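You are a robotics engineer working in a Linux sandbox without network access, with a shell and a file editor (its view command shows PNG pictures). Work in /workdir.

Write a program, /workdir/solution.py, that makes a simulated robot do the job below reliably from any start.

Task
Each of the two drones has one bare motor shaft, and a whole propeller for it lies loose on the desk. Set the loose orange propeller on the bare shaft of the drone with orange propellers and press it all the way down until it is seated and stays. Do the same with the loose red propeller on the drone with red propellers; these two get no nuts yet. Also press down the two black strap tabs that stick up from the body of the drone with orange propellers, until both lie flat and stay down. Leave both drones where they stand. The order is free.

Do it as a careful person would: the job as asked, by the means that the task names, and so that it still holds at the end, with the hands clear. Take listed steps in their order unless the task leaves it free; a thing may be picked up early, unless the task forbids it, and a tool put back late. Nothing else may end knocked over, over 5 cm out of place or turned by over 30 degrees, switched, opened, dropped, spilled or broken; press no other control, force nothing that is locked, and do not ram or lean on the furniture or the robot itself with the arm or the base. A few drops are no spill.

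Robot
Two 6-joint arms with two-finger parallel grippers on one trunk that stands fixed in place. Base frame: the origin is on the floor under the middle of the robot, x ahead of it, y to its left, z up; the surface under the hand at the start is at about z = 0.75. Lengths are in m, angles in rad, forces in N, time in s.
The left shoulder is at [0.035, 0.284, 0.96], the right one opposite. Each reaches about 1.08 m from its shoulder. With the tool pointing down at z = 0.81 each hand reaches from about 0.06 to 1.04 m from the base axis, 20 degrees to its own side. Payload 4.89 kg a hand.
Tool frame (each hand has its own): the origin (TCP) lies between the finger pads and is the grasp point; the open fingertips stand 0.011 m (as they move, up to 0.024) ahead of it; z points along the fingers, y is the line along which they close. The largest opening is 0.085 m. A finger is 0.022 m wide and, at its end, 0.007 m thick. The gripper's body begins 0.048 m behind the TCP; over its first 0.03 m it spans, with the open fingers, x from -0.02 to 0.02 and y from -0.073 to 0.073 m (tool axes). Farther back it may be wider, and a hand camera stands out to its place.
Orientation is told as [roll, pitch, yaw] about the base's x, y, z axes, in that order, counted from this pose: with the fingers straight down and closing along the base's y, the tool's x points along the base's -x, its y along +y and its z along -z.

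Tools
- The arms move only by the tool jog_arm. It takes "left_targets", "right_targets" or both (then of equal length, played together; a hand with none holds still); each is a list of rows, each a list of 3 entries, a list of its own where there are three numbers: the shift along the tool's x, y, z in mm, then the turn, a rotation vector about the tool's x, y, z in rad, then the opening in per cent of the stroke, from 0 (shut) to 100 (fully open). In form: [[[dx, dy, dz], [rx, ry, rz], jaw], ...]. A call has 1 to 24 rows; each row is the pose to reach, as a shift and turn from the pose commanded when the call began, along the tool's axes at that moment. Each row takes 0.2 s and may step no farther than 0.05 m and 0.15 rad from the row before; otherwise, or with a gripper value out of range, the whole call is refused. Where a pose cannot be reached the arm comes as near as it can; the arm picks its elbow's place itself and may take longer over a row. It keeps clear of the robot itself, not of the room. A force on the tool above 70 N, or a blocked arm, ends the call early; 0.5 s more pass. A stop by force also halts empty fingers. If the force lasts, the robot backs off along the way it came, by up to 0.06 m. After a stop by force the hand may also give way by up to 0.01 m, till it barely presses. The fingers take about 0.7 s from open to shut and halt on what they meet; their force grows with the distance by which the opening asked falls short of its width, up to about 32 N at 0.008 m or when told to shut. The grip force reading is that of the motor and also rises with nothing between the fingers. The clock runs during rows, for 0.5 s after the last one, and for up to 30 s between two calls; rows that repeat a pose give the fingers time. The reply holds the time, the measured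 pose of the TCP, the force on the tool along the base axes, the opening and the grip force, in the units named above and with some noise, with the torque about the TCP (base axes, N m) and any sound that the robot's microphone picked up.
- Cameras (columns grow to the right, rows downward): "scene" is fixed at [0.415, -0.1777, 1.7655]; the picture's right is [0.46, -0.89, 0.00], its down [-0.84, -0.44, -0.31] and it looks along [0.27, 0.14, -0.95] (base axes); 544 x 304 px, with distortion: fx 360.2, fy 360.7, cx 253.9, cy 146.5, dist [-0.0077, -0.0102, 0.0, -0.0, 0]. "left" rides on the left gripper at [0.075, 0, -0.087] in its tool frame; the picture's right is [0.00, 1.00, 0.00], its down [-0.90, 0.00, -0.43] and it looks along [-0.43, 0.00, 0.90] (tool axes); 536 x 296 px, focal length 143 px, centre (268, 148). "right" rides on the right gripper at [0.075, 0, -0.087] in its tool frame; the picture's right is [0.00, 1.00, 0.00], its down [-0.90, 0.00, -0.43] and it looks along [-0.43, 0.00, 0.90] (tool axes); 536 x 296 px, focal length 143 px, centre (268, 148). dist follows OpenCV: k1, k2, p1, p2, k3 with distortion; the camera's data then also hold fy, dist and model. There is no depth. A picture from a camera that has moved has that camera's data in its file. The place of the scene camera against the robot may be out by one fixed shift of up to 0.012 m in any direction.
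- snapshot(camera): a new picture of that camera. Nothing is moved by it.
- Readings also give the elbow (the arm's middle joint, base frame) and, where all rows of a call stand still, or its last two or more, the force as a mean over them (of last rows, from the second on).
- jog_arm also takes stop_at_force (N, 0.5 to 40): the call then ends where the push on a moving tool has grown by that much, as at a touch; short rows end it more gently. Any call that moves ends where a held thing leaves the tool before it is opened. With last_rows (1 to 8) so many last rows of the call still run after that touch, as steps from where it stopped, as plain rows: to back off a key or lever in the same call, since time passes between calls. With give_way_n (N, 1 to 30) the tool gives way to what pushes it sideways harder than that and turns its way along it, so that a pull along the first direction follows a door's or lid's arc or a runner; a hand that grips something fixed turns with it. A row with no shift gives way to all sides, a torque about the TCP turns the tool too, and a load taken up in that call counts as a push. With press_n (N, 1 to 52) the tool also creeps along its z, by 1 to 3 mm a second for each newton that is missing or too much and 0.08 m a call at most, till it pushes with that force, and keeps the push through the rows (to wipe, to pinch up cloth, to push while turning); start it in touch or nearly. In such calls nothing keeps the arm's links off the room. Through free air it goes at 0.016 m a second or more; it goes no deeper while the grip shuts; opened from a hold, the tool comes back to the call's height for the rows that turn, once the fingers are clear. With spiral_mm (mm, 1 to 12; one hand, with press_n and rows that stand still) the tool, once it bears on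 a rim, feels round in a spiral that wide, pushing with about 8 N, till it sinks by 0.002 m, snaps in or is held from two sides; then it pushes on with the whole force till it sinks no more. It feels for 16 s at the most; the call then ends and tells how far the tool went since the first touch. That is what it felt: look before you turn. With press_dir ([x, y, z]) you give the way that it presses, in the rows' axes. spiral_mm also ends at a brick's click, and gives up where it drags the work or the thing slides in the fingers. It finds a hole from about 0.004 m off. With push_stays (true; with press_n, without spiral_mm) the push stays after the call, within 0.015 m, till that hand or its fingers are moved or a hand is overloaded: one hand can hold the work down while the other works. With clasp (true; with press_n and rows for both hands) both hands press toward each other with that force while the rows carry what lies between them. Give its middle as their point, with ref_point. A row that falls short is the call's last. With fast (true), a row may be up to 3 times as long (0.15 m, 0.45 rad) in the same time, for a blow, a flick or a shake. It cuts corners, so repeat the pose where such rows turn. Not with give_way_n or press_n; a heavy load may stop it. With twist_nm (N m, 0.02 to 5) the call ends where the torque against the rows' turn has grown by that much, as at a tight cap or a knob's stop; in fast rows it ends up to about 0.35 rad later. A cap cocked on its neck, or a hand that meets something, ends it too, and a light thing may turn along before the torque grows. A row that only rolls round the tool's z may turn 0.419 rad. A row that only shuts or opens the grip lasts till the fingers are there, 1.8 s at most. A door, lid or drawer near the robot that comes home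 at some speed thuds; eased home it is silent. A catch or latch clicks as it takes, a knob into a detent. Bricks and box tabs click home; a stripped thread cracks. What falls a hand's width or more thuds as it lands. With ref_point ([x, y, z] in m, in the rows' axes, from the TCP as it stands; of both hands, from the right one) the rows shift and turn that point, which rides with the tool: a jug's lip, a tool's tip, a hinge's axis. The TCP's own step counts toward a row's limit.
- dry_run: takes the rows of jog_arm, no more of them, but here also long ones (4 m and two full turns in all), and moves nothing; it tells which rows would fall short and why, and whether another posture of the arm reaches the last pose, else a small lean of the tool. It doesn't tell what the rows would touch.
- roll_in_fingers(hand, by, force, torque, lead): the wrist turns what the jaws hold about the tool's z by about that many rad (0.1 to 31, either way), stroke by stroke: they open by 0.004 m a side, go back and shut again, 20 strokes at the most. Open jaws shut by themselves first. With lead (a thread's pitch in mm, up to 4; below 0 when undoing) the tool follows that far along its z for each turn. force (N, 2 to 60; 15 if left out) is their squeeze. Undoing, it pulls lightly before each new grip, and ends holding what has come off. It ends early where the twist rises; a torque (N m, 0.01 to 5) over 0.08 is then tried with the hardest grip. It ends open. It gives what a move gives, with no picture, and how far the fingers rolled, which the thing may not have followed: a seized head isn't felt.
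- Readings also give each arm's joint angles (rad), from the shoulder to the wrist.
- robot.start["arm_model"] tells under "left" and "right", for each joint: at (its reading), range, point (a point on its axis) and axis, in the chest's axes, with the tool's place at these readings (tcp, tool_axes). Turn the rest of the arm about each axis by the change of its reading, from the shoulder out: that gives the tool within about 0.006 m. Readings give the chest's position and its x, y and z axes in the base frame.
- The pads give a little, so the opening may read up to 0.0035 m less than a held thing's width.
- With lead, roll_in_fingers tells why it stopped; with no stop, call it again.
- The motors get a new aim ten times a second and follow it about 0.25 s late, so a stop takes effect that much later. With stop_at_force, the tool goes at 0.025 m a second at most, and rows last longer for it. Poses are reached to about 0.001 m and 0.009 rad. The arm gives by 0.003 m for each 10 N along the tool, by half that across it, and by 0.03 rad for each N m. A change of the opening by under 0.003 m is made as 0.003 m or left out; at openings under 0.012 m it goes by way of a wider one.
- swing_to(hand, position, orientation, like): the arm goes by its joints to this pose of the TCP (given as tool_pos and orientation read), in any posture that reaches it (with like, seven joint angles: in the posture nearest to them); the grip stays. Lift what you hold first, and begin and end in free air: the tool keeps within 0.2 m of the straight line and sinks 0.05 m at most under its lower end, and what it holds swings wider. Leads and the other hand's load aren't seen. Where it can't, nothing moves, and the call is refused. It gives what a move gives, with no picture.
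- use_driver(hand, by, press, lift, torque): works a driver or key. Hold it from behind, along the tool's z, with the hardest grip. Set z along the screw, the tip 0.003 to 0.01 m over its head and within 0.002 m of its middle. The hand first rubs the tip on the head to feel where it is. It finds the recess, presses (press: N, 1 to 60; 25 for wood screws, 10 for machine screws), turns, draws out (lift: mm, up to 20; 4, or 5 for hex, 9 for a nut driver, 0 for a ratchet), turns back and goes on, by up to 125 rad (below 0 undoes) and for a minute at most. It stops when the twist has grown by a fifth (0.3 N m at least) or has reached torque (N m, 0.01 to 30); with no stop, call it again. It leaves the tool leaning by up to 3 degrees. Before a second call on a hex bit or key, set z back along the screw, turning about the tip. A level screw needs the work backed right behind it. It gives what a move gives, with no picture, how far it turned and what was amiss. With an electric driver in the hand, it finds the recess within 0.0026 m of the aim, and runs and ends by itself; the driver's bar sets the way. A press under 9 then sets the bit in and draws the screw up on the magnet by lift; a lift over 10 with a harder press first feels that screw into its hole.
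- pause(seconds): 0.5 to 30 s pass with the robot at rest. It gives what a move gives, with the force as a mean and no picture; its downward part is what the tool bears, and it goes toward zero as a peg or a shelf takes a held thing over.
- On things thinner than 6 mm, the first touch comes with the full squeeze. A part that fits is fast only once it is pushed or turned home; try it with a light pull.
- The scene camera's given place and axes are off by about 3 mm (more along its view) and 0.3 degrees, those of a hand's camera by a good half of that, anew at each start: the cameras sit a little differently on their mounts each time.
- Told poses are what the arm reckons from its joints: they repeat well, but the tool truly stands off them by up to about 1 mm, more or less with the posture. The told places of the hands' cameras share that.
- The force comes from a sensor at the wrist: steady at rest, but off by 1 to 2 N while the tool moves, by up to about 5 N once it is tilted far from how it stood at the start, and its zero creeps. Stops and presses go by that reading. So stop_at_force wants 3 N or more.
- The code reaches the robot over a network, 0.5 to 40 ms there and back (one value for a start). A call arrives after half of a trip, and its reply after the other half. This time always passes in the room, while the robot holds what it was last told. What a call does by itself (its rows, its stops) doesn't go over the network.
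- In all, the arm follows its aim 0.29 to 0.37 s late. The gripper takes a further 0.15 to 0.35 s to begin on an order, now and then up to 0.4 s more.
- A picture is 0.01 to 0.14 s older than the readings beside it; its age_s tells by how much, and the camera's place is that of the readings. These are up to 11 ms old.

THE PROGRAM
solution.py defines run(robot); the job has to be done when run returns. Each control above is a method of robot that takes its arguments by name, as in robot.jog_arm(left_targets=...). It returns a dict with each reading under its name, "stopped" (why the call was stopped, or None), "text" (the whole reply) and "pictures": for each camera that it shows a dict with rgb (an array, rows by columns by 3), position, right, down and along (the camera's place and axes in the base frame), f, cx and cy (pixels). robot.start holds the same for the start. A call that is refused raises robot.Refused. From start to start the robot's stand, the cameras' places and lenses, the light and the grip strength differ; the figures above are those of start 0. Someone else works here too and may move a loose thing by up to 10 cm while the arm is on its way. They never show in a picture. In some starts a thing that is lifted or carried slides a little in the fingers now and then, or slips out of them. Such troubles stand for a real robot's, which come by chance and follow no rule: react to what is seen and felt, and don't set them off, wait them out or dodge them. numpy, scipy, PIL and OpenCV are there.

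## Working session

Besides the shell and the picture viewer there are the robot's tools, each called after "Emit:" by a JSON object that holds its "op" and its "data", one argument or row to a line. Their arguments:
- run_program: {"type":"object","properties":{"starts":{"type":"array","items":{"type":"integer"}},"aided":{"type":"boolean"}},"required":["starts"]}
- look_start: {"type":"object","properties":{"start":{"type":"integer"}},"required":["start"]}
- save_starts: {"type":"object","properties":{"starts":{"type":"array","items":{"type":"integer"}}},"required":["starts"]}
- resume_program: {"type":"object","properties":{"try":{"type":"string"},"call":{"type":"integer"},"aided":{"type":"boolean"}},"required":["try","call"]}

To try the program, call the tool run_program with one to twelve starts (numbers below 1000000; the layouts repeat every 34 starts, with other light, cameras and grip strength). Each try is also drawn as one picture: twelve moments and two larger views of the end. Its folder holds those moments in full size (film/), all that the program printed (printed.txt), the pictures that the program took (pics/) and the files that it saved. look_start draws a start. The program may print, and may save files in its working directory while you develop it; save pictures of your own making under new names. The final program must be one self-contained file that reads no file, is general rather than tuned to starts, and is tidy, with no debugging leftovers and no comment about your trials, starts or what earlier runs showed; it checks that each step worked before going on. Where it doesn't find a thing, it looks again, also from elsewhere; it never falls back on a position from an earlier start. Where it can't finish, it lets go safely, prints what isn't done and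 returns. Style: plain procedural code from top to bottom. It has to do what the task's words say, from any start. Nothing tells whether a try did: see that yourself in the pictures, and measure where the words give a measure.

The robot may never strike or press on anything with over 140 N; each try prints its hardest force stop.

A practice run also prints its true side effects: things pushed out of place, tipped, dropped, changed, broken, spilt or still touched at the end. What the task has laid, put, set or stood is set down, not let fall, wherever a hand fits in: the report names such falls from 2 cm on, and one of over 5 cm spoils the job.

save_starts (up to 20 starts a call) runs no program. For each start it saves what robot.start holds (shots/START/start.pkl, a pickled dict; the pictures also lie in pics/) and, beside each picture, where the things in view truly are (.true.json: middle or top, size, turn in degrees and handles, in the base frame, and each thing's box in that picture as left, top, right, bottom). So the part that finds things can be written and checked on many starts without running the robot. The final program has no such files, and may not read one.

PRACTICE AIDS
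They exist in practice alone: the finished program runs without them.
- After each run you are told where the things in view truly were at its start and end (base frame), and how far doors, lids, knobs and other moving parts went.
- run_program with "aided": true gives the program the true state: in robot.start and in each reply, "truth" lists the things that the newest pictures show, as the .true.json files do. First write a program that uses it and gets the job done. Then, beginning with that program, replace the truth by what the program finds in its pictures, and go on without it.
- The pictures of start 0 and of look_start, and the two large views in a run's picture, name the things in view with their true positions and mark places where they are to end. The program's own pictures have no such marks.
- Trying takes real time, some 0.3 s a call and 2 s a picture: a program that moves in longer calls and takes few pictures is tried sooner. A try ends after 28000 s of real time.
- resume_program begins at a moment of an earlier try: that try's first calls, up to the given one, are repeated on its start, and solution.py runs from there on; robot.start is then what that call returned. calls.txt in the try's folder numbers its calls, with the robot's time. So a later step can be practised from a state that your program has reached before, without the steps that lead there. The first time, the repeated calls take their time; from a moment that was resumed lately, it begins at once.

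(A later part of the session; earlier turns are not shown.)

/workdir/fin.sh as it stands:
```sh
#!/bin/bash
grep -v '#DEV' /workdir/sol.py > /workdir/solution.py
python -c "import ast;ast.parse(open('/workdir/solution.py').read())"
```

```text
Both propellers are seated and both tabs lie flat.

start 76: the program ran to its end; ended at 160 s after 94 calls; force stops 0; side effects: none; picture: runs/106_start76/film.png
truly, at the start (base frame, m): amber drone nose port motor middle [0.745, -0.255, 0.776], turned to -0.0 degrees (shut 0.0, open 360.0); red drone nose starboard motor middle [0.765, 0.159, 0.776], turned to 0.0 degrees (shut 0.0, open 360.0); amber drone nose strap tab middle [0.839, -0.125, 0.808], turned to 70.0 degrees (shut 0.0, open 70.0); amber drone tail strap tab middle [0.864, -0.251, 0.817], turned to 70.0 degrees (shut 0.0, open 70.0); amber nose port propeller middle [0.75, -0.446, 0.757], turned -90.0 degrees; red drone nose strap tab middle [0.827, 0.097, 0.796], turned to -0.0 degrees (shut 0.0, open 70.0); red drone nose battery strap middle [0.822, 0.072, 0.79], slid to -0.0 (shut -0.003, open 0.003); red nose port propeller middle [0.74, -0.031, 0.786], turned -89.0 degrees; red drone nose port motor middle [0.736, -0.019, 0.775], turned to 0.3 degrees (shut 0.0, open 360.0); red-propeller drone middle [0.817, 0.059, 0.777], turned -99.0 degrees; red nose starboard propeller middle [0.763, 0.321, 0.754], turned -90.0 degrees; amber tail port propeller middle [0.868, -0.271, 0.788], turned -90.0 degrees; amber drone nose battery strap middle [0.831, -0.18, 0.797], slid to -0.0 (shut -0.003, open 0.003); amber drone tail port motor middle [0.877, -0.278, 0.776], turned to -0.0 degrees (shut 0.0, open 360.0); propeller nut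 middle [0.897, 0.137, 0.794], turned -90.0 degrees; red drone tail battery strap middle [0.861, 0.04, 0.792], slid to -0.0 (shut -0.003, open 0.003)
truly, at the end (base frame, m): amber drone nose port motor middle [0.745, -0.256, 0.774], turned to -0.9 degrees (shut 0.0, open 360.0); red drone nose starboard motor middle [0.767, 0.16, 0.776], turned to 3.1 degrees (shut 0.0, open 360.0); amber drone nose strap tab middle [0.833, -0.156, 0.811], turned to -0.0 degrees (shut 0.0, open 70.0); amber drone tail strap tab middle [0.869, -0.217, 0.812], turned to -0.0 degrees (shut 0.0, open 70.0); amber nose port propeller middle [0.742, -0.271, 0.786], turned -100.0 degrees; drone video goggles middle [0.793, -0.642, 0.801], turned -20.0 degrees; propeller nut middle [0.878, -0.276, 0.798], turned -89.0 degrees; amber tail port propeller middle [0.868, -0.27, 0.79], turned -89.0 degrees; red nose starboard propeller middle [0.766, 0.148, 0.786], turned -53.0 degrees; amber drone tail port motor middle [0.878, -0.276, 0.778], turned to -0.0 degrees (shut 0.0, open 360.0); padded pouch middle [0.92, -0.427, 0.77]; amber drone nose battery strap middle [0.83, -0.179, 0.798], slid to 0.0002 (shut -0.003, open 0.003); amber-propeller drone middle [0.825, -0.175, 0.777], turned -98.0 degrees
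truly, parts that move: amber drone nose port motor turns from 0 (shut) to 360 (open) degrees: -0 at the start, -0.9 to -0 on the way, -0.9 at the end; red drone nose starboard motor turns from 0 (shut) to 360 (open) degrees: 0 at the start, 0 to 3.1 on the way, 3.1 at the end; amber drone nose strap tab turns from 0 (shut) to 70 (open) degrees: 70 at the start, -0 to 70 on the way, -0 at the end; amber drone tail strap tab turns from 0 (shut) to 70 (open) degrees: 70 at the start, -0 to 70 on the way, -0 at the end; red drone nose strap tab turns from 0 (shut) to 70 (open) degrees: -0 at the start, -0 to -0 on the way, -0 at the end; red drone nose battery strap slides from -3 (shut) to 3 (open) mm: -0 at the start, -0 to -0 on the way, -0 at the end; red drone nose port motor turns from 0 (shut) to 360 (open) degrees: 0.3 at the start, 0.3 to 0.3 on the way, 0.3 at the end; amber drone nose battery strap slides from -3 (shut) to 3 (open) mm: -0 at the start, -0 to 0.2 on the way, 0.2 at the end
Both propellers are seated and both tabs lie flat.

start 77: the program ran to its end; ended at 163 s after 96 calls; force stops 0; side effects: none; picture: runs/106_start77/film.png
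truly, at the start (base frame, m): amber drone nose port motor middle [0.695, -0.155, 0.776], turned to -0.0 degrees (shut 0.0, open 360.0); red drone nose starboard motor middle [0.715, 0.259, 0.776], turned to 0.0 degrees (shut 0.0, open 360.0); amber drone nose strap tab middle [0.789, -0.025, 0.808], turned to 70.0 degrees (shut 0.0, open 70.0); amber drone tail strap tab middle [0.814, -0.151, 0.817], turned to 70.0 degrees (shut 0.0, open 70.0); red drone nose strap tab middle [0.777, 0.197, 0.796], turned to -0.0 degrees (shut 0.0, open 70.0); red drone nose battery strap middle [0.772, 0.172, 0.79], slid to -0.0 (shut -0.003, open 0.003); red nose starboard propeller middle [0.713, 0.421, 0.754], turned -90.0 degrees; red-propeller drone middle [0.767, 0.159, 0.777], turned -99.0 degrees; red nose port propeller middle [0.69, 0.069, 0.786], turned -89.0 degrees; amber nose port propeller middle [0.7, -0.346, 0.757], turned -90.0 degrees; tied strap bundle middle [0.831, 0.297, 0.77], turned -88.0 degrees; red tail starboard propeller middle [0.845, 0.249, 0.786], turned -90.0 degrees; red drone nose port motor middle [0.686, 0.081, 0.775], turned to 0.3 degrees (shut 0.0, open 360.0); red drone tail battery strap middle [0.812, 0.14, 0.792], slid to -0.0 (shut -0.003, open 0.003); red drone tail starboard motor middle [0.847, 0.237, 0.776], turned to -0.3 degrees (shut 0.0, open 360.0); red drone tail strap tab middle [0.807, 0.115, 0.797], turned to -0.0 degrees (shut 0.0, open 70.0)
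truly, at the end (base frame, m): amber drone nose port motor middle [0.696, -0.156, 0.774], turned to -1.6 degrees (shut 0.0, open 360.0); red drone nose starboard motor middle [0.717, 0.26, 0.776], turned to 0.1 degrees (shut 0.0, open 360.0); amber drone nose strap tab middle [0.782, -0.055, 0.811], turned to -0.0 degrees (shut 0.0, open 70.0); amber drone tail strap tab middle [0.819, -0.116, 0.812], turned to -0.0 degrees (shut 0.0, open 70.0); drone video goggles middle [0.743, -0.542, 0.801], turned -20.0 degrees; red nose starboard propeller middle [0.716, 0.248, 0.786], turned -56.0 degrees; tied strap bundle middle [0.831, 0.297, 0.77], turned -88.0 degrees; red drone nose strap tab middle [0.777, 0.197, 0.796], turned to -0.0 degrees (shut 0.0, open 70.0); amber nose port propeller middle [0.692, -0.171, 0.786], turned -103.0 degrees; padded pouch middle [0.87, -0.327, 0.77]; red drone nose battery strap middle [0.772, 0.172, 0.79], slid to -0.0 (shut -0.003, open 0.003); red tail starboard propeller middle [0.846, 0.248, 0.786], turned -90.0 degrees; yellow battery plug middle [0.899, 0.474, 0.754], turned -180.0 degrees; yellow battery black lead middle [0.893, 0.548, 0.758]; red drone tail starboard motor middle [0.848, 0.235, 0.776], turned to 0.9 degrees (shut 0.0, open 360.0); red-propeller drone middle [0.766, 0.159, 0.777], turned -100.0 degrees
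truly, parts that move: amber drone nose port motor turns from 0 (shut) to 360 (open) degrees: -0 at the start, -1.6 to 0.2 on the way, -1.6 at the end; red drone nose starboard motor turns from 0 (shut) to 360 (open) degrees: 0 at the start, 0 to 0.7 on the way, 0.1 at the end; amber drone nose strap tab turns from 0 (shut) to 70 (open) degrees: 70 at the start, 0 to 70 on the way, -0 at the end; amber drone tail strap tab turns from 0 (shut) to 70 (open) degrees: 70 at the start, -0 to 70 on the way, -0 at the end; red drone nose strap tab turns from 0 (shut) to 70 (open) degrees: -0 at the start, -0 to -0 on the way, -0 at the end; red drone nose battery strap slides from -3 (shut) to 3 (open) mm: -0 at the start, -0 to -0 on the way, -0 at the end; red drone nose port motor turns from 0 (shut) to 360 (open) degrees: 0.3 at the start, 0.3 to 0.3 on the way, 0.3 at the end; red drone tail battery strap slides from -3 (shut) to 3 (open) mm: -0 at the start, -0 to -0 on the way, -0 at the end
Both propellers are seated and both tabs lie flat.

start 78: the program ran to its end; ended at 238 s after 140 calls; force stops 0; side effects: none; picture: runs/106_start78/film.png
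truly, at the start (base frame, m): amber drone nose port motor middle [0.745, -0.205, 0.776], turned to -0.0 degrees (shut 0.0, open 360.0); red drone nose starboard motor middle [0.765, 0.209, 0.776], turned to 0.0 degrees (shut 0.0, open 360.0); amber drone nose strap tab middle [0.839, -0.075, 0.808], turned to 70.0 degrees (shut 0.0, open 70.0); amber drone tail strap tab middle [0.864, -0.201, 0.817], turned to 70.0 degrees (shut 0.0, open 70.0); red drone nose strap tab middle [0.827, 0.147, 0.796], turned to -0.0 degrees (shut 0.0, open 70.0); red drone nose battery strap middle [0.822, 0.122, 0.79], slid to -0.0 (shut -0.003, open 0.003); red nose starboard propeller middle [0.763, 0.371, 0.754], turned -90.0 degrees; red nose port propeller middle [0.74, 0.019, 0.786], turned -89.0 degrees; red-propeller drone middle [0.817, 0.109, 0.777], turned -99.0 degrees; red drone nose port motor middle [0.736, 0.031, 0.775], turned to 0.3 degrees (shut 0.0, open 360.0); tied strap bundle middle [0.881, 0.246, 0.77], turned -88.0 degrees; red drone tail battery strap middle [0.861, 0.09, 0.792], slid to -0.0 (shut -0.003, open 0.003); red tail starboard propeller middle [0.894, 0.199, 0.786], turned -90.0 degrees; red drone tail strap tab middle [0.857, 0.065, 0.797], turned to -0.0 degrees (shut 0.0, open 70.0); amber nose port propeller middle [0.75, -0.396, 0.757], turned -90.0 degrees; red drone tail starboard motor middle [0.897, 0.187, 0.776], turned to -0.3 degrees (shut 0.0, open 360.0)
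truly, at the end (base frame, m): amber drone nose port motor middle [0.746, -0.206, 0.774], turned to -3.0 degrees (shut 0.0, open 360.0); red drone nose starboard motor middle [0.767, 0.21, 0.776], turned to 0.7 degrees (shut 0.0, open 360.0); amber drone nose strap tab middle [0.833, -0.106, 0.811], turned to -0.0 degrees (shut 0.0, open 70.0); amber drone tail strap tab middle [0.869, -0.167, 0.812], turned to -0.0 degrees (shut 0.0, open 70.0); drone video goggles middle [0.793, -0.592, 0.801], turned -20.0 degrees; amber nose port propeller middle [0.742, -0.221, 0.786], turned -101.0 degrees; red nose starboard propeller middle [0.766, 0.198, 0.786], turned -53.0 degrees; padded pouch middle [0.92, -0.377, 0.77]; propeller nut middle [0.878, -0.226, 0.798], turned -89.0 degrees; amber tail port propeller middle [0.869, -0.219, 0.79], turned -89.0 degrees
truly, parts that move: amber drone nose port motor turns from 0 (shut) to 360 (open) degrees: -0 at the start, -3 to -0 on the way, -3 at the end; red drone nose starboard motor turns from 0 (shut) to 360 (open) degrees: 0 at the start, 0 to 0.8 on the way, 0.7 at the end; amber drone nose strap tab turns from 0 (shut) to 70 (open) degrees: 70 at the start, -0 to 70 on the way, -0 at the end; amber drone tail strap tab turns from 0 (shut) to 70 (open) degrees: 70 at the start, -0 to 70 on the way, -0 at the end; red drone nose strap tab turns from 0 (shut) to 70 (open) degrees: -0 at the start, -0 to -0 on the way, -0 at the end; red drone nose battery strap slides from -3 (shut) to 3 (open) mm: -0 at the start, -0 to -0 on the way, -0 at the end; red drone nose port motor turns from 0 (shut) to 360 (open) degrees: 0.3 at the start, 0.3 to 0.3 on the way, 0.3 at the end; red drone tail battery strap slides from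 -3 (shut) to 3 (open) mm: -0 at the start, -0 to -0 on the way, -0 at the end
Both propellers are seated and both tabs lie flat.

start 79: the program ran to its end; ended at 156 s after 92 calls; force stops 0; side effects: none; picture: runs/106_start79/film.png
truly, at the start (base frame, m): amber drone nose port motor middle [0.695, -0.205, 0.776], turned to -0.0 degrees (shut 0.0, open 360.0); red drone nose starboard motor middle [0.715, 0.209, 0.776], turned to 0.0 degrees (shut 0.0, open 360.0); amber drone nose strap tab middle [0.789, -0.075, 0.808], turned to 70.0 degrees (shut 0.0, open 70.0); amber drone tail strap tab middle [0.814, -0.201, 0.817], turned to 70.0 degrees (shut 0.0, open 70.0); amber nose port propeller middle [0.7, -0.396, 0.757], turned -90.0 degrees; red nose port propeller middle [0.69, 0.019, 0.786], turned -89.0 degrees; red drone nose port motor middle [0.686, 0.031, 0.775], turned to 0.3 degrees (shut 0.0, open 360.0); drone video goggles middle [0.743, -0.592, 0.801], turned -20.0 degrees; red drone nose strap tab middle [0.777, 0.147, 0.796], turned to -0.0 degrees (shut 0.0, open 70.0); red drone nose battery strap middle [0.772, 0.122, 0.79], slid to -0.0 (shut -0.003, open 0.003); amber nose starboard propeller middle [0.727, -0.012, 0.788], turned -90.0 degrees; padded pouch middle [0.87, -0.377, 0.77]; red-propeller drone middle [0.767, 0.109, 0.777], turned -99.0 degrees; amber drone nose starboard motor middle [0.723, -0.024, 0.776], turned to -0.1 degrees (shut 0.0, open 360.0); amber tail port propeller middle [0.818, -0.221, 0.788], turned -90.0 degrees; red drone tail strap tab middle [0.807, 0.065, 0.797], turned to -0.0 degrees (shut 0.0, open 70.0)
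truly, at the end (base frame, m): amber drone nose port motor middle [0.696, -0.206, 0.774], turned to -2.9 degrees (shut 0.0, open 360.0); red drone nose starboard motor middle [0.717, 0.21, 0.776], turned to 2.0 degrees (shut 0.0, open 360.0); amber drone nose strap tab middle [0.782, -0.105, 0.811], turned to -0.0 degrees (shut 0.0, open 70.0); amber drone tail strap tab middle [0.819, -0.166, 0.812], turned to -0.0 degrees (shut 0.0, open 70.0); drone video goggles middle [0.743, -0.592, 0.801], turned -20.0 degrees; amber nose port propeller middle [0.693, -0.222, 0.786], turned -101.0 degrees; red nose starboard propeller middle [0.717, 0.198, 0.786], turned -53.0 degrees; padded pouch middle [0.87, -0.377, 0.77]; propeller nut middle [0.829, -0.225, 0.798], turned -88.0 degrees; amber tail port propeller middle [0.82, -0.219, 0.79], turned -88.0 degrees; tied strap bundle middle [0.831, 0.247, 0.77], turned -88.0 degrees; yellow battery black lead middle [0.893, 0.499, 0.758]; amber drone tail port motor middle [0.83, -0.225, 0.778], turned to -0.0 degrees (shut 0.0, open 360.0); yellow battery red lead middle [0.901, 0.499, 0.762]; yellow battery plug middle [0.899, 0.424, 0.754], turned -180.0 degrees; red drone nose strap tab middle [0.777, 0.147, 0.796], turned to -0.0 degrees (shut 0.0, open 70.0)
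truly, parts that move: amber drone nose port motor turns from 0 (shut) to 360 (open) degrees: -0 at the start, -2.9 to -0 on the way, -2.9 at the end; red drone nose starboard motor turns from 0 (shut) to 360 (open) degrees: 0 at the start, 0 to 2 on the way, 2 at the end; amber drone nose strap tab turns from 0 (shut) to 70 (open) degrees: 70 at the start, -0 to 70 on the way, -0 at the end; amber drone tail strap tab turns from 0 (shut) to 70 (open) degrees: 70 at the start, -0 to 70 on the way, -0 at the end; red drone nose port motor turns from 0 (shut) to 360 (open) degrees: 0.3 at the start, 0.3 to 0.3 on the way, 0.3 at the end; red drone nose strap tab turns from 0 (shut) to 70 (open) degrees: -0 at the start, -0 to -0 on the way, -0 at the end; red drone nose battery strap slides from -3 (shut) to 3 (open) mm: -0 at the start, -0 to -0 on the way, -0 at the end; amber drone nose starboard motor turns from 0 (shut) to 360 (open) degrees: -0.1 at the start, -2.2 to -0.1 on the way, -2.2 at the end
Both propellers are seated and both tabs lie flat.

start 80: the program ran to its end; ended at 167 s after 96 calls; force stops 0; side effects: none; picture: runs/106_start80/film.png
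truly, at the start (base frame, m): amber drone nose port motor middle [0.745, -0.255, 0.776], turned to -0.0 degrees (shut 0.0, open 360.0); red drone nose starboard motor middle [0.765, 0.159, 0.776], turned to 0.0 degrees (shut 0.0, open 360.0); amber drone nose strap tab middle [0.839, -0.125, 0.808], turned to 70.0 degrees (shut 0.0, open 70.0); amber drone tail strap tab middle [0.864, -0.251, 0.817], turned to 70.0 degrees (shut 0.0, open 70.0); red nose port propeller middle [0.74, -0.031, 0.786], turned -89.0 degrees; amber nose port propeller middle [0.75, -0.446, 0.757], turned -90.0 degrees; red drone nose port motor middle [0.736, -0.019, 0.775], turned to 0.3 degrees (shut 0.0, open 360.0); amber drone nose battery strap middle [0.831, -0.18, 0.797], slid to -0.0 (shut -0.003, open 0.003); red drone nose strap tab middle [0.827, 0.097, 0.796], turned to -0.0 degrees (shut 0.0, open 70.0); red drone nose battery strap middle [0.822, 0.072, 0.79], slid to -0.0 (shut -0.003, open 0.003); amber tail port propeller middle [0.868, -0.271, 0.788], turned -90.0 degrees; amber-propeller drone middle [0.825, -0.176, 0.777], turned -99.0 degrees; red-propeller drone middle [0.817, 0.059, 0.777], turned -99.0 degrees; amber nose starboard propeller middle [0.777, -0.062, 0.788], turned -90.0 degrees; amber drone tail port motor middle [0.877, -0.278, 0.776], turned to -0.0 degrees (shut 0.0, open 360.0); amber drone tail battery strap middle [0.873, -0.196, 0.797], slid to -0.0 (shut -0.003, open 0.003)
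truly, at the end (base frame, m): amber drone nose port motor middle [0.746, -0.257, 0.774], turned to -2.8 degrees (shut 0.0, open 360.0); red drone nose starboard motor middle [0.766, 0.159, 0.776], turned to 1.0 degrees (shut 0.0, open 360.0); amber drone nose strap tab middle [0.832, -0.156, 0.811], turned to -0.0 degrees (shut 0.0, open 70.0); amber drone tail strap tab middle [0.869, -0.217, 0.812], turned to -0.0 degrees (shut 0.0, open 70.0); amber nose port propeller middle [0.742, -0.272, 0.786], turned -102.0 degrees; drone video goggles middle [0.793, -0.642, 0.801], turned -20.0 degrees; propeller nut middle [0.879, -0.276, 0.798], turned -88.0 degrees; amber tail port propeller middle [0.869, -0.269, 0.79], turned -88.0 degrees; red nose starboard propeller middle [0.767, 0.147, 0.786], turned -50.0 degrees; amber drone tail port motor middle [0.88, -0.276, 0.778], turned to -0.0 degrees (shut 0.0, open 360.0); padded pouch middle [0.92, -0.427, 0.77]; amber drone nose battery strap middle [0.83, -0.179, 0.798], slid to 0.0003 (shut -0.003, open 0.003); amber-propeller drone middle [0.825, -0.175, 0.778], turned -97.0 degrees
truly, parts that move: amber drone nose port motor turns from 0 (shut) to 360 (open) degrees: -0 at the start, -2.8 to -0 on the way, -2.8 at the end; red drone nose starboard motor turns from 0 (shut) to 360 (open) degrees: 0 at the start, 0 to 2.5 on the way, 1 at the end; amber drone nose strap tab turns from 0 (shut) to 70 (open) degrees: 70 at the start, -0 to 70 on the way, -0 at the end; amber drone tail strap tab turns from 0 (shut) to 70 (open) degrees: 70 at the start, -0 to 70 on the way, -0 at the end; red drone nose port motor turns from 0 (shut) to 360 (open) degrees: 0.3 at the start, 0.3 to 0.3 on the way, 0.3 at the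 end; amber drone nose battery strap slides from -3 (shut) to 3 (open) mm: -0 at the start, -0 to 0.3 on the way, 0.3 at the end; red drone nose strap tab turns from 0 (shut) to 70 (open) degrees: -0 at the start, -0 to -0 on the way, -0 at the end; red drone nose battery strap slides from -3 (shut) to 3 (open) mm: -0 at the start, -0 to -0 on the way, -0 at the end
Both propellers are seated and both tabs lie flat.

start 81: the program ran to its end; ended at 183 s after 117 calls; force stops 0; side effects: none; picture: runs/106_start81/film.png
truly, at the start (base frame, m): amber drone nose port motor middle [0.695, -0.155, 0.776], turned to -0.0 degrees (shut 0.0, open 360.0); red drone nose starboard motor middle [0.715, 0.259, 0.776], turned to 0.0 degrees (shut 0.0, open 360.0); amber drone nose strap tab middle [0.789, -0.025, 0.808], turned to 70.0 degrees (shut 0.0, open 70.0); amber drone tail strap tab middle [0.814, -0.151, 0.817], turned to 70.0 degrees (shut 0.0, open 70.0); red drone nose strap tab middle [0.777, 0.197, 0.796], turned to -0.0 degrees (shut 0.0, open 70.0); red drone nose battery strap middle [0.772, 0.172, 0.79], slid to -0.0 (shut -0.003, open 0.003); red-propeller drone middle [0.767, 0.159, 0.777], turned -99.0 degrees; red drone tail battery strap middle [0.812, 0.14, 0.792], slid to -0.0 (shut -0.003, open 0.003); red tail starboard propeller middle [0.845, 0.249, 0.786], turned -90.0 degrees; red drone tail strap tab middle [0.807, 0.115, 0.797], turned to -0.0 degrees (shut 0.0, open 70.0); red nose port propeller middle [0.69, 0.069, 0.786], turned -89.0 degrees; red drone tail starboard motor middle [0.847, 0.237, 0.776], turned to -0.3 degrees (shut 0.0, open 360.0); red drone power socket middle [0.865, 0.149, 0.807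], turned to 8.0 degrees (shut -15.0, open 45.0); tied strap bundle middle [0.831, 0.297, 0.77], turned -88.0 degrees; red drone nose port motor middle [0.686, 0.081, 0.775], turned to 0.3 degrees (shut 0.0, open 360.0); red drone power wires middle [0.854, 0.143, 0.788], turned to -0.0 degrees (shut -10.0, open 10.0)
truly, at the end (base frame, m): amber drone nose port motor middle [0.695, -0.156, 0.774], turned to 17.4 degrees (shut 0.0, open 360.0); red drone nose starboard motor middle [0.716, 0.259, 0.776], turned to 0.2 degrees (shut 0.0, open 360.0); amber drone nose strap tab middle [0.782, -0.056, 0.811], turned to -0.0 degrees (shut 0.0, open 70.0); amber drone tail strap tab middle [0.818, -0.117, 0.812], turned to -0.0 degrees (shut 0.0, open 70.0); drone video goggles middle [0.743, -0.542, 0.801], turned -20.0 degrees; red nose starboard propeller middle [0.715, 0.248, 0.786], turned -57.0 degrees; tied strap bundle middle [0.831, 0.297, 0.77], turned -88.0 degrees; red drone nose strap tab middle [0.777, 0.197, 0.796], turned to -0.0 degrees (shut 0.0, open 70.0); amber nose port propeller middle [0.691, -0.172, 0.786], turned -102.0 degrees; padded pouch middle [0.87, -0.327, 0.77]; red drone nose battery strap middle [0.772, 0.172, 0.79], slid to -0.0 (shut -0.003, open 0.003); red tail starboard propeller middle [0.845, 0.248, 0.786], turned -90.0 degrees; yellow battery plug middle [0.899, 0.474, 0.754], turned -180.0 degrees; yellow battery black lead middle [0.893, 0.548, 0.758]; red drone tail starboard motor middle [0.848, 0.235, 0.776], turned to 0.6 degrees (shut 0.0, open 360.0); yellow battery red lead middle [0.901, 0.549, 0.762]
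truly, parts that move: amber drone nose port motor turns from 0 (shut) to 360 (open) degrees: -0 at the start, -0 to 18.1 on the way, 17.4 at the end; red drone nose starboard motor turns from 0 (shut) to 360 (open) degrees: 0 at the start, 0 to 0.6 on the way, 0.2 at the end; amber drone nose strap tab turns from 0 (shut) to 70 (open) degrees: 70 at the start, -0 to 70 on the way, -0 at the end; amber drone tail strap tab turns from 0 (shut) to 70 (open) degrees: 70 at the start, -0 to 70 on the way, -0 at the end; red drone nose strap tab turns from 0 (shut) to 70 (open) degrees: -0 at the start, -0 to -0 on the way, -0 at the end; red drone nose battery strap slides from -3 (shut) to 3 (open) mm: -0 at the start, -0 to -0 on the way, -0 at the end; red drone tail battery strap slides from -3 (shut) to 3 (open) mm: -0 at the start, -0 to -0 on the way, -0 at the end; red drone tail strap tab turns from 0 (shut) to 70 (open) degrees: -0 at the start, -0 to -0 on the way, -0 at the end
Both propellers are seated and both tabs lie flat.

start 82: the program ran to its end; ended at 179 s after 115 calls; force stops 0; side effects: none; picture: runs/106_start82/film.png
truly, at the start (base frame, m): amber drone nose port motor middle [0.745, -0.205, 0.776], turned to -0.0 degrees (shut 0.0, open 360.0); red drone nose starboard motor middle [0.765, 0.209, 0.776], turned to 0.0 degrees (shut 0.0, open 360.0); amber drone nose strap tab middle [0.839, -0.075, 0.808], turned to 70.0 degrees (shut 0.0, open 70.0); amber drone tail strap tab middle [0.864, -0.201, 0.817], turned to 70.0 degrees (shut 0.0, open 70.0); red nose port propeller middle [0.74, 0.019, 0.786], turned -89.0 degrees; red drone nose port motor middle [0.736, 0.031, 0.775], turned to 0.3 degrees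 (shut 0.0, open 360.0); amber nose port propeller middle [0.75, -0.396, 0.757], turned -90.0 degrees; red drone nose strap tab middle [0.827, 0.147, 0.796], turned to -0.0 degrees (shut 0.0, open 70.0); red drone nose battery strap middle [0.822, 0.122, 0.79], slid to -0.0 (shut -0.003, open 0.003); amber nose starboard propeller middle [0.777, -0.012, 0.788], turned -90.0 degrees; red-propeller drone middle [0.817, 0.109, 0.777], turned -99.0 degrees; amber drone nose battery strap middle [0.831, -0.13, 0.797], slid to -0.0 (shut -0.003, open 0.003); red drone tail strap tab middle [0.857, 0.065, 0.797], turned to -0.0 degrees (shut 0.0, open 70.0); red drone tail battery strap middle [0.861, 0.09, 0.792], slid to -0.0 (shut -0.003, open 0.003); amber-propeller drone middle [0.825, -0.126, 0.777], turned -99.0 degrees; amber tail port propeller middle [0.868, -0.221, 0.788], turned -90.0 degrees
truly, at the end (base frame, m): amber drone nose port motor middle [0.746, -0.206, 0.774], turned to 0.9 degrees (shut 0.0, open 360.0); red drone nose starboard motor middle [0.766, 0.21, 0.776], turned to -6.9 degrees (shut 0.0, open 360.0); amber drone nose strap tab middle [0.833, -0.106, 0.811], turned to -0.0 degrees (shut 0.0, open 70.0); amber drone tail strap tab middle [0.868, -0.166, 0.812], turned to -0.0 degrees (shut 0.0, open 70.0); drone video goggles middle [0.793, -0.592, 0.801], turned -20.0 degrees; amber nose port propeller middle [0.742, -0.221, 0.786], turned -102.0 degrees; red nose starboard propeller middle [0.765, 0.198, 0.786], turned -57.0 degrees; padded pouch middle [0.92, -0.377, 0.77]; propeller nut middle [0.878, -0.226, 0.798], turned -89.0 degrees; amber tail port propeller middle [0.869, -0.219, 0.79], turned -89.0 degrees
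truly, parts that move: amber drone nose port motor turns from 0 (shut) to 360 (open) degrees: -0 at the start, -0 to 4.7 on the way, 0.9 at the end; red drone nose starboard motor turns from 0 (shut) to 360 (open) degrees: 0 at the start, -7.9 to 0 on the way, -6.9 at the end; amber drone nose strap tab turns from 0 (shut) to 70 (open) degrees: 70 at the start, -0 to 70 on the way, -0 at the end; amber drone tail strap tab turns from 0 (shut) to 70 (open) degrees: 70 at the start, -0 to 70 on the way, -0 at the end; red drone nose port motor turns from 0 (shut) to 360 (open) degrees: 0.3 at the start, 0.3 to 0.3 on the way, 0.3 at the end; red drone nose strap tab turns from 0 (shut) to 70 (open) degrees: -0 at the start, -0 to -0 on the way, -0 at the end; red drone nose battery strap slides from -3 (shut) to 3 (open) mm: -0 at the start, -0 to -0 on the way, -0 at the end; amber drone nose battery strap slides from -3 (shut) to 3 (open) mm: -0 at the start, -0 to 0.3 on the way, 0.3 at the end
Both propellers are seated and both tabs lie flat.

start 83: the program ran to its end; ended at 199 s after 124 calls; force stops 0; side effects: none; picture: runs/106_start83/film.png
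truly, at the start (base frame, m): amber drone nose port motor middle [0.695, -0.205, 0.776], turned to -0.0 degrees (shut 0.0, open 360.0); red drone nose starboard motor middle [0.715, 0.209, 0.776], turned to 0.0 degrees (shut 0.0, open 360.0); amber drone nose strap tab middle [0.789, -0.075, 0.808], turned to 70.0 degrees (shut 0.0, open 70.0); amber drone tail strap tab middle [0.814, -0.201, 0.817], turned to 70.0 degrees (shut 0.0, open 70.0); amber nose port propeller middle [0.7, -0.396, 0.757], turned -90.0 degrees; red drone nose strap tab middle [0.777, 0.147, 0.796], turned to -0.0 degrees (shut 0.0, open 70.0); red drone nose battery strap middle [0.772, 0.122, 0.79], slid to -0.0 (shut -0.003, open 0.003); propeller nut middle [0.686, 0.031, 0.793], turned -89.0 degrees; red nose port propeller middle [0.69, 0.019, 0.786], turned -89.0 degrees; red-propeller drone middle [0.767, 0.109, 0.777], turned -99.0 degrees; drone video goggles middle [0.743, -0.592, 0.801], turned -20.0 degrees; red drone nose port motor middle [0.686, 0.031, 0.775], turned to 0.3 degrees (shut 0.0, open 360.0); red drone tail battery strap middle [0.811, 0.09, 0.792], slid to -0.0 (shut -0.003, open 0.003); red drone tail strap tab middle [0.807, 0.065, 0.797], turned to -0.0 degrees (shut 0.0, open 70.0); padded pouch middle [0.87, -0.377, 0.77]; red tail starboard propeller middle [0.844, 0.199, 0.786], turned -90.0 degrees
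truly, at the end (base frame, m): amber drone nose port motor middle [0.695, -0.206, 0.774], turned to 32.6 degrees (shut 0.0, open 360.0); red drone nose starboard motor middle [0.716, 0.209, 0.776], turned to -0.2 degrees (shut 0.0, open 360.0); amber drone nose strap tab middle [0.782, -0.107, 0.811], turned to -0.0 degrees (shut 0.0, open 70.0); amber drone tail strap tab middle [0.818, -0.168, 0.812], turned to -0.0 degrees (shut 0.0, open 70.0); drone video goggles middle [0.743, -0.592, 0.801], turned -20.0 degrees; amber nose port propeller middle [0.69, -0.222, 0.786], turned -103.0 degrees; red nose starboard propeller middle [0.716, 0.198, 0.786], turned -52.0 degrees; padded pouch middle [0.87, -0.377, 0.77]; propeller nut middle [0.827, -0.227, 0.798], turned -89.0 degrees; amber tail port propeller middle [0.818, -0.22, 0.79], turned -89.0 degrees; tied strap bundle middle [0.831, 0.247, 0.77], turned -88.0 degrees; yellow battery black lead middle [0.893, 0.499, 0.758]; amber drone tail port motor middle [0.828, -0.227, 0.778], turned to -0.0 degrees (shut 0.0, open 360.0); yellow battery red lead middle [0.901, 0.499, 0.762]; yellow battery plug middle [0.899, 0.424, 0.754], turned -180.0 degrees; red drone nose strap tab middle [0.777, 0.147, 0.796], turned to -0.0 degrees (shut 0.0, open 70.0)
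truly, parts that move: amber drone nose port motor turns from 0 (shut) to 360 (open) degrees: -0 at the start, -0 to 33.4 on the way, 32.6 at the end; red drone nose starboard motor turns from 0 (shut) to 360 (open) degrees: 0 at the start, -0.2 to 0.5 on the way, -0.2 at the end; amber drone nose strap tab turns from 0 (shut) to 70 (open) degrees: 70 at the start, -0 to 70 on the way, -0 at the end; amber drone tail strap tab turns from 0 (shut) to 70 (open) degrees: 70 at the start, -0 to 70 on the way, -0 at the end; red drone nose strap tab turns from 0 (shut) to 70 (open) degrees: -0 at the start, -0 to -0 on the way, -0 at the end; red drone nose battery strap slides from -3 (shut) to 3 (open) mm: -0 at the start, -0 to -0 on the way, -0 at the end; red drone nose port motor turns from 0 (shut) to 360 (open) degrees: 0.3 at the start, 0.3 to 0.3 on the way, 0.3 at the end; red drone tail battery strap slides from -3 (shut) to 3 (open) mm: -0 at the start, -0 to -0 on the way, -0 at the end
Both propellers are seated and both tabs lie flat.

start 84: the program ran to its end; ended at 212 s after 135 calls; force stops 0; side effects: none; picture: runs/106_start84/film.png
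truly, at the start (base frame, m): amber drone nose port motor middle [0.745, -0.255, 0.776], turned to -0.0 degrees (shut 0.0, open 360.0); red drone nose starboard motor middle [0.765, 0.159, 0.776], turned to 0.0 degrees (shut 0.0, open 360.0); amber drone nose strap tab middle [0.839, -0.125, 0.808], turned to 70.0 degrees (shut 0.0, open 70.0); amber drone tail strap tab middle [0.864, -0.251, 0.817], turned to 70.0 degrees (shut 0.0, open 70.0); amber nose port propeller middle [0.75, -0.446, 0.757], turned -90.0 degrees; drone video goggles middle [0.793, -0.642, 0.801], turned -20.0 degrees; red drone nose strap tab middle [0.827, 0.097, 0.796], turned to -0.0 degrees (shut 0.0, open 70.0); amber tail port propeller middle [0.868, -0.271, 0.788], turned -90.0 degrees; red drone nose battery strap middle [0.822, 0.072, 0.79], slid to -0.0 (shut -0.003, open 0.003); red nose port propeller middle [0.74, -0.031, 0.786], turned -89.0 degrees; amber drone tail port motor middle [0.877, -0.278, 0.776], turned to -0.0 degrees (shut 0.0, open 360.0); padded pouch middle [0.92, -0.427, 0.77]; red drone nose port motor middle [0.736, -0.019, 0.775], turned to 0.3 degrees (shut 0.0, open 360.0); red-propeller drone middle [0.817, 0.059, 0.777], turned -99.0 degrees; amber drone nose battery strap middle [0.831, -0.18, 0.797], slid to -0.0 (shut -0.003, open 0.003); red nose starboard propeller middle [0.763, 0.321, 0.754], turned -90.0 degrees
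truly, at the end (base frame, m): amber drone nose port motor middle [0.745, -0.256, 0.774], turned to 90.3 degrees (shut 0.0, open 360.0); red drone nose starboard motor middle [0.766, 0.159, 0.776], turned to 1.7 degrees (shut 0.0, open 360.0); amber drone nose strap tab middle [0.832, -0.156, 0.811], turned to -0.0 degrees (shut 0.0, open 70.0); amber drone tail strap tab middle [0.868, -0.217, 0.812], turned to -0.0 degrees (shut 0.0, open 70.0); amber nose port propeller middle [0.741, -0.271, 0.786], turned -100.0 degrees; drone video goggles middle [0.793, -0.642, 0.801], turned -20.0 degrees; propeller nut middle [0.877, -0.276, 0.798], turned -89.0 degrees; amber tail port propeller middle [0.867, -0.27, 0.79], turned -89.0 degrees; red nose starboard propeller middle [0.766, 0.148, 0.786], turned -54.0 degrees; amber drone tail port motor middle [0.877, -0.276, 0.778], turned to -0.0 degrees (shut 0.0, open 360.0); padded pouch middle [0.92, -0.427, 0.77]; amber drone nose battery strap middle [0.829, -0.179, 0.798], slid to 0.0002 (shut -0.003, open 0.003); amber-propeller drone middle [0.824, -0.175, 0.778], turned -98.0 degrees
truly, parts that move: amber drone nose port motor turns from 0 (shut) to 360 (open) degrees: -0 at the start, -0 to 92.7 on the way, 90.3 at the end; red drone nose starboard motor turns from 0 (shut) to 360 (open) degrees: 0 at the start, 0 to 1.7 on the way, 1.7 at the end; amber drone nose strap tab turns from 0 (shut) to 70 (open) degrees: 70 at the start, -0 to 70 on the way, -0 at the end; amber drone tail strap tab turns from 0 (shut) to 70 (open) degrees: 70 at the start, -0 to 70 on the way, -0 at the end; red drone nose strap tab turns from 0 (shut) to 70 (open) degrees: -0 at the start, -0 to -0 on the way, -0 at the end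; red drone nose battery strap slides from -3 (shut) to 3 (open) mm: -0 at the start, -0 to -0 on the way, -0 at the end; amber drone tail port motor turns from 0 (shut) to 360 (open) degrees: -0 at the start, -0 to -0 on the way, -0 at the end; red drone nose port motor turns from 0 (shut) to 360 (open) degrees: 0.3 at the start, 0.3 to 0.3 on the way, 0.3 at the end
Both propellers are seated and both tabs lie flat.
```

```bash
cd /workdir; for s in 73 74 75 76 77 78 79 80 81 82 83 84; do echo "== $s"; grep -E "probe|STOP|no hold|by hub|blade \[|fingertips|press |tilted|propeller" runs/106_start$s/log.txt | sed 's/np.float64//g' | cut -c1-110; done
```

```text
== 73
  propeller orange [ 0.699 -0.332  0.756  0.     0.     0.484]
  probe right depth 11.3 True [-0.31 -0.06] False
  press 20 corner -16.2 True 0.0135
  propeller red [0.722 0.428 0.756 0.    0.    0.813]
  probe left depth 11.3 True [-0.14 -0.43] False
  press 20 corner -17.3 True 0.0135
== 74
  propeller orange [ 0.75  -0.38   0.756  0.     0.     0.502]
  probe right depth 1.8 False [-0.44 -0.14] False
  probe right depth 1.7 False [-0.23  0.2 ] False
  probe right depth 1.6 False [ 0.03 -0.14] False
  probe right depth 1.6 False [-0.48  0.34] False
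  probe right depth 11.1 True [ 0.24 -0.22] False
  press 20 corner -16.3 True 0.0133
  propeller red [0.773 0.379 0.756 0.    0.    0.813]
  probe left depth 11.0 True [-0.33 -0.02] False
  press 20 corner -17.8 True 0.0136
== 75
  propeller orange [ 0.698 -0.382  0.756  0.     0.     0.521]
  probe right depth 11.4 True [-0.44 -0.05] False
  press 20 corner -16.7 True 0.0133
  propeller red [0.719 0.382 0.756 0.    0.    0.807]
  propeller red [0.724 0.382 0.756 0.    0.    0.704]
  probe left depth 1.6 False [ 0.02 -0.03] False
  probe left depth 11.1 True [-0.34  0.31] False
  press 20 corner -17.7 True 0.0137
== 76
  propeller orange [ 0.747 -0.429  0.756  0.     0.     0.502]
  probe right depth 11.0 True [ 0.47 -0.25] False
  press 20 corner -15.8 True 0.0132
  propeller red [0.768 0.329 0.756 0.    0.    0.807]
  probe left depth 11.3 True [-0.2  -0.13] False
  press 20 corner -17.1 True 0.0135
== 77
  propeller orange [ 0.697 -0.332  0.756  0.     0.     0.509]
  probe right depth 11.4 True [0.15 0.69] False
  press 20 corner -15.7 True 0.0137
  propeller red [0.72  0.43  0.756 0.    0.    0.813]
  probe left depth 1.6 False [-0.15 -0.04] False
  probe left depth 10.9 True [-0.36  0.18] False
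  press 20 corner -17.4 True 0.0137
== 78
  propeller orange [ 0.749 -0.379  0.756  0.     0.     0.509]
  probe right depth 11.3 True [-0.04  0.16] False
  press 20 corner -15.9 True 0.0135
  propeller red [0.771 0.377 0.756 0.    0.    0.807]
  STOP stopped in row 5 (left hand): the held thing left the tool; the commanded pose is now the measured one 
  propeller red [0.779 0.377 0.756 0.    0.    0.915]
  probe left depth 2.0 False [ 0.61 -0.25] False
  probe left depth 1.9 False [-0.5  -0.23] False
  probe left depth 1.9 False [-0.05 -0.24] False
  probe left depth 1.8 False [0.11 0.18] False
  probe left depth 11.5 True [-0.22  0.26] False
  press 20 corner -18.2 True 0.0135
== 79
  propeller orange [ 0.702 -0.381  0.756  0.     0.     0.502]
  probe right depth 11.0 True [-0.23  0.03] False
  press 20 corner -16.0 True 0.0137
  propeller red [0.72  0.378 0.756 0.    0.    0.813]
  probe left depth 10.9 True [0.56 0.21] False
  press 20 corner -17.1 True 0.0137
== 80
  propeller orange [ 0.748 -0.432  0.756  0.     0.     0.502]
  probe right depth 11.7 True [ 0.37 -0.07] False
  press 20 corner -16.3 True 0.0132
  propeller red [0.767 0.328 0.756 0.    0.    0.819]
  probe left depth 10.9 True [0.04 0.33] False
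  press 20 corner -18.0 True 0.0132
== 81
  propeller orange [ 0.699 -0.329  0.756  0.     0.     0.521]
  probe right depth 2.4 False [-0.77  0.13] False
  probe right depth 2.4 False [-0.15 -0.09] False
  probe right depth 2.5 False [-0.05 -0.16] False
  probe right depth 11.2 True [-0.22  0.15] False
  press 20 corner -17.0 True 0.0133
  propeller red [0.721 0.426 0.756 0.    0.    0.8  ]
  probe left depth 11.0 True [ 0.38 -0.4 ] False
  press 20 corner -17.3 True 0.0137
== 82
  propeller orange [ 0.75  -0.379  0.756  0.     0.     0.49 ]
  probe right depth 1.2 False [-0.15  0.23] False
  probe right depth 11.0 True [-0.37  0.05] False
  press 20 corner -15.1 True 0.0136
  propeller red [0.774 0.376 0.756 0.    0.    0.807]
  probe left depth 1.8 False [-0.18 -0.09] False
  probe left depth 1.5 False [-0.42  0.22] False
  probe left depth 1.7 False [-0.88  0.03] False
  probe left depth 12.0 True [-0.18  0.17] False
  press 20 corner -18.1 True 0.0136
== 83
  propeller orange [ 0.701 -0.384  0.756  0.     0.     0.515]
  probe right depth 2.2 False [0.04 0.22] False
  probe right depth 2.2 False [-0.39  0.16] False
  probe right depth 2.2 False [-0.11  0.06] False
  probe right depth 1.9 False [0.14 0.83] False
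  probe right depth 11.3 True [ 0.07 -0.07] False
  press 20 corner -15.4 True 0.0136
  propeller red [0.722 0.378 0.756 0.    0.    0.813]
  probe left depth 10.9 True [-0.14  0.23] False
  press 20 corner -18.5 True 0.0132
== 84
  propeller orange [ 0.753 -0.431  0.756  0.     0.     0.496]
  probe right depth 2.1 False [-0.18  0.07] False
  probe right depth 2.1 False [-0.54  0.06] False
  probe right depth 2.1 False [-0.11 -0.22] False
  probe right depth 1.0 False [-0.48  0.16] False
  probe right depth 2.3 False [ 0.03 -0.4 ] False
  probe right depth 2.4 False [-0.04  0.19] False
  probe right depth 0.2 False [-0.43 -0.14] False
  probe right depth 11.3 True [-0.12 -0.53] False
  press 20 corner -16.2 True 0.0136
  propeller red [0.769 0.329 0.756 0.    0.    0.819]
  probe left depth 10.8 True [-0.13 -0.09] False
  press 20 corner -17.4 True 0.0136
```

```bash
cd /workdir; ./fin.sh; cp solution.py final_v9.py; wc -l solution.py; awk 'length>120' solution.py; grep -n "log(\|DEV\|DROPS\|open(" solution.py | grep -v "np.log\|is_open"; python -m pyflakes solution.py 2>&1 | head; python - <<'E'
import ast,re
s=open('/workdir/solution.py').read()
t=ast.parse(s)
names=[n.name for n in t.body if isinstance(n,ast.FunctionDef)]+[x.id for n in t.body if isinstance(n,ast.Assign) for x in n.targets]
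print([n for n in names if len(re.findall(r'\b'+n+r'\b',s))<2])
E
sed -n 1,15p solution.py
```

```text
888 solution.py
python3.13: No module named pyflakes
['run']
"""Fits the loose orange and red propellers to their drones and presses the orange drone's strap tabs flat."""
from types import SimpleNamespace

import cv2
import numpy as np
from scipy import ndimage
from scipy.spatial.transform import Rotation

UP = np.array([0.0, 0.0, 1.0])
DESK = 0.75

# The hand, in its tool frame.
TOOL_DOWN = np.diag([-1.0, 1.0, -1.0])
CAMERA = np.array([0.075, 0.0, -0.087])
WRIST = np.array([0.0, 0.0, -0.242])
```

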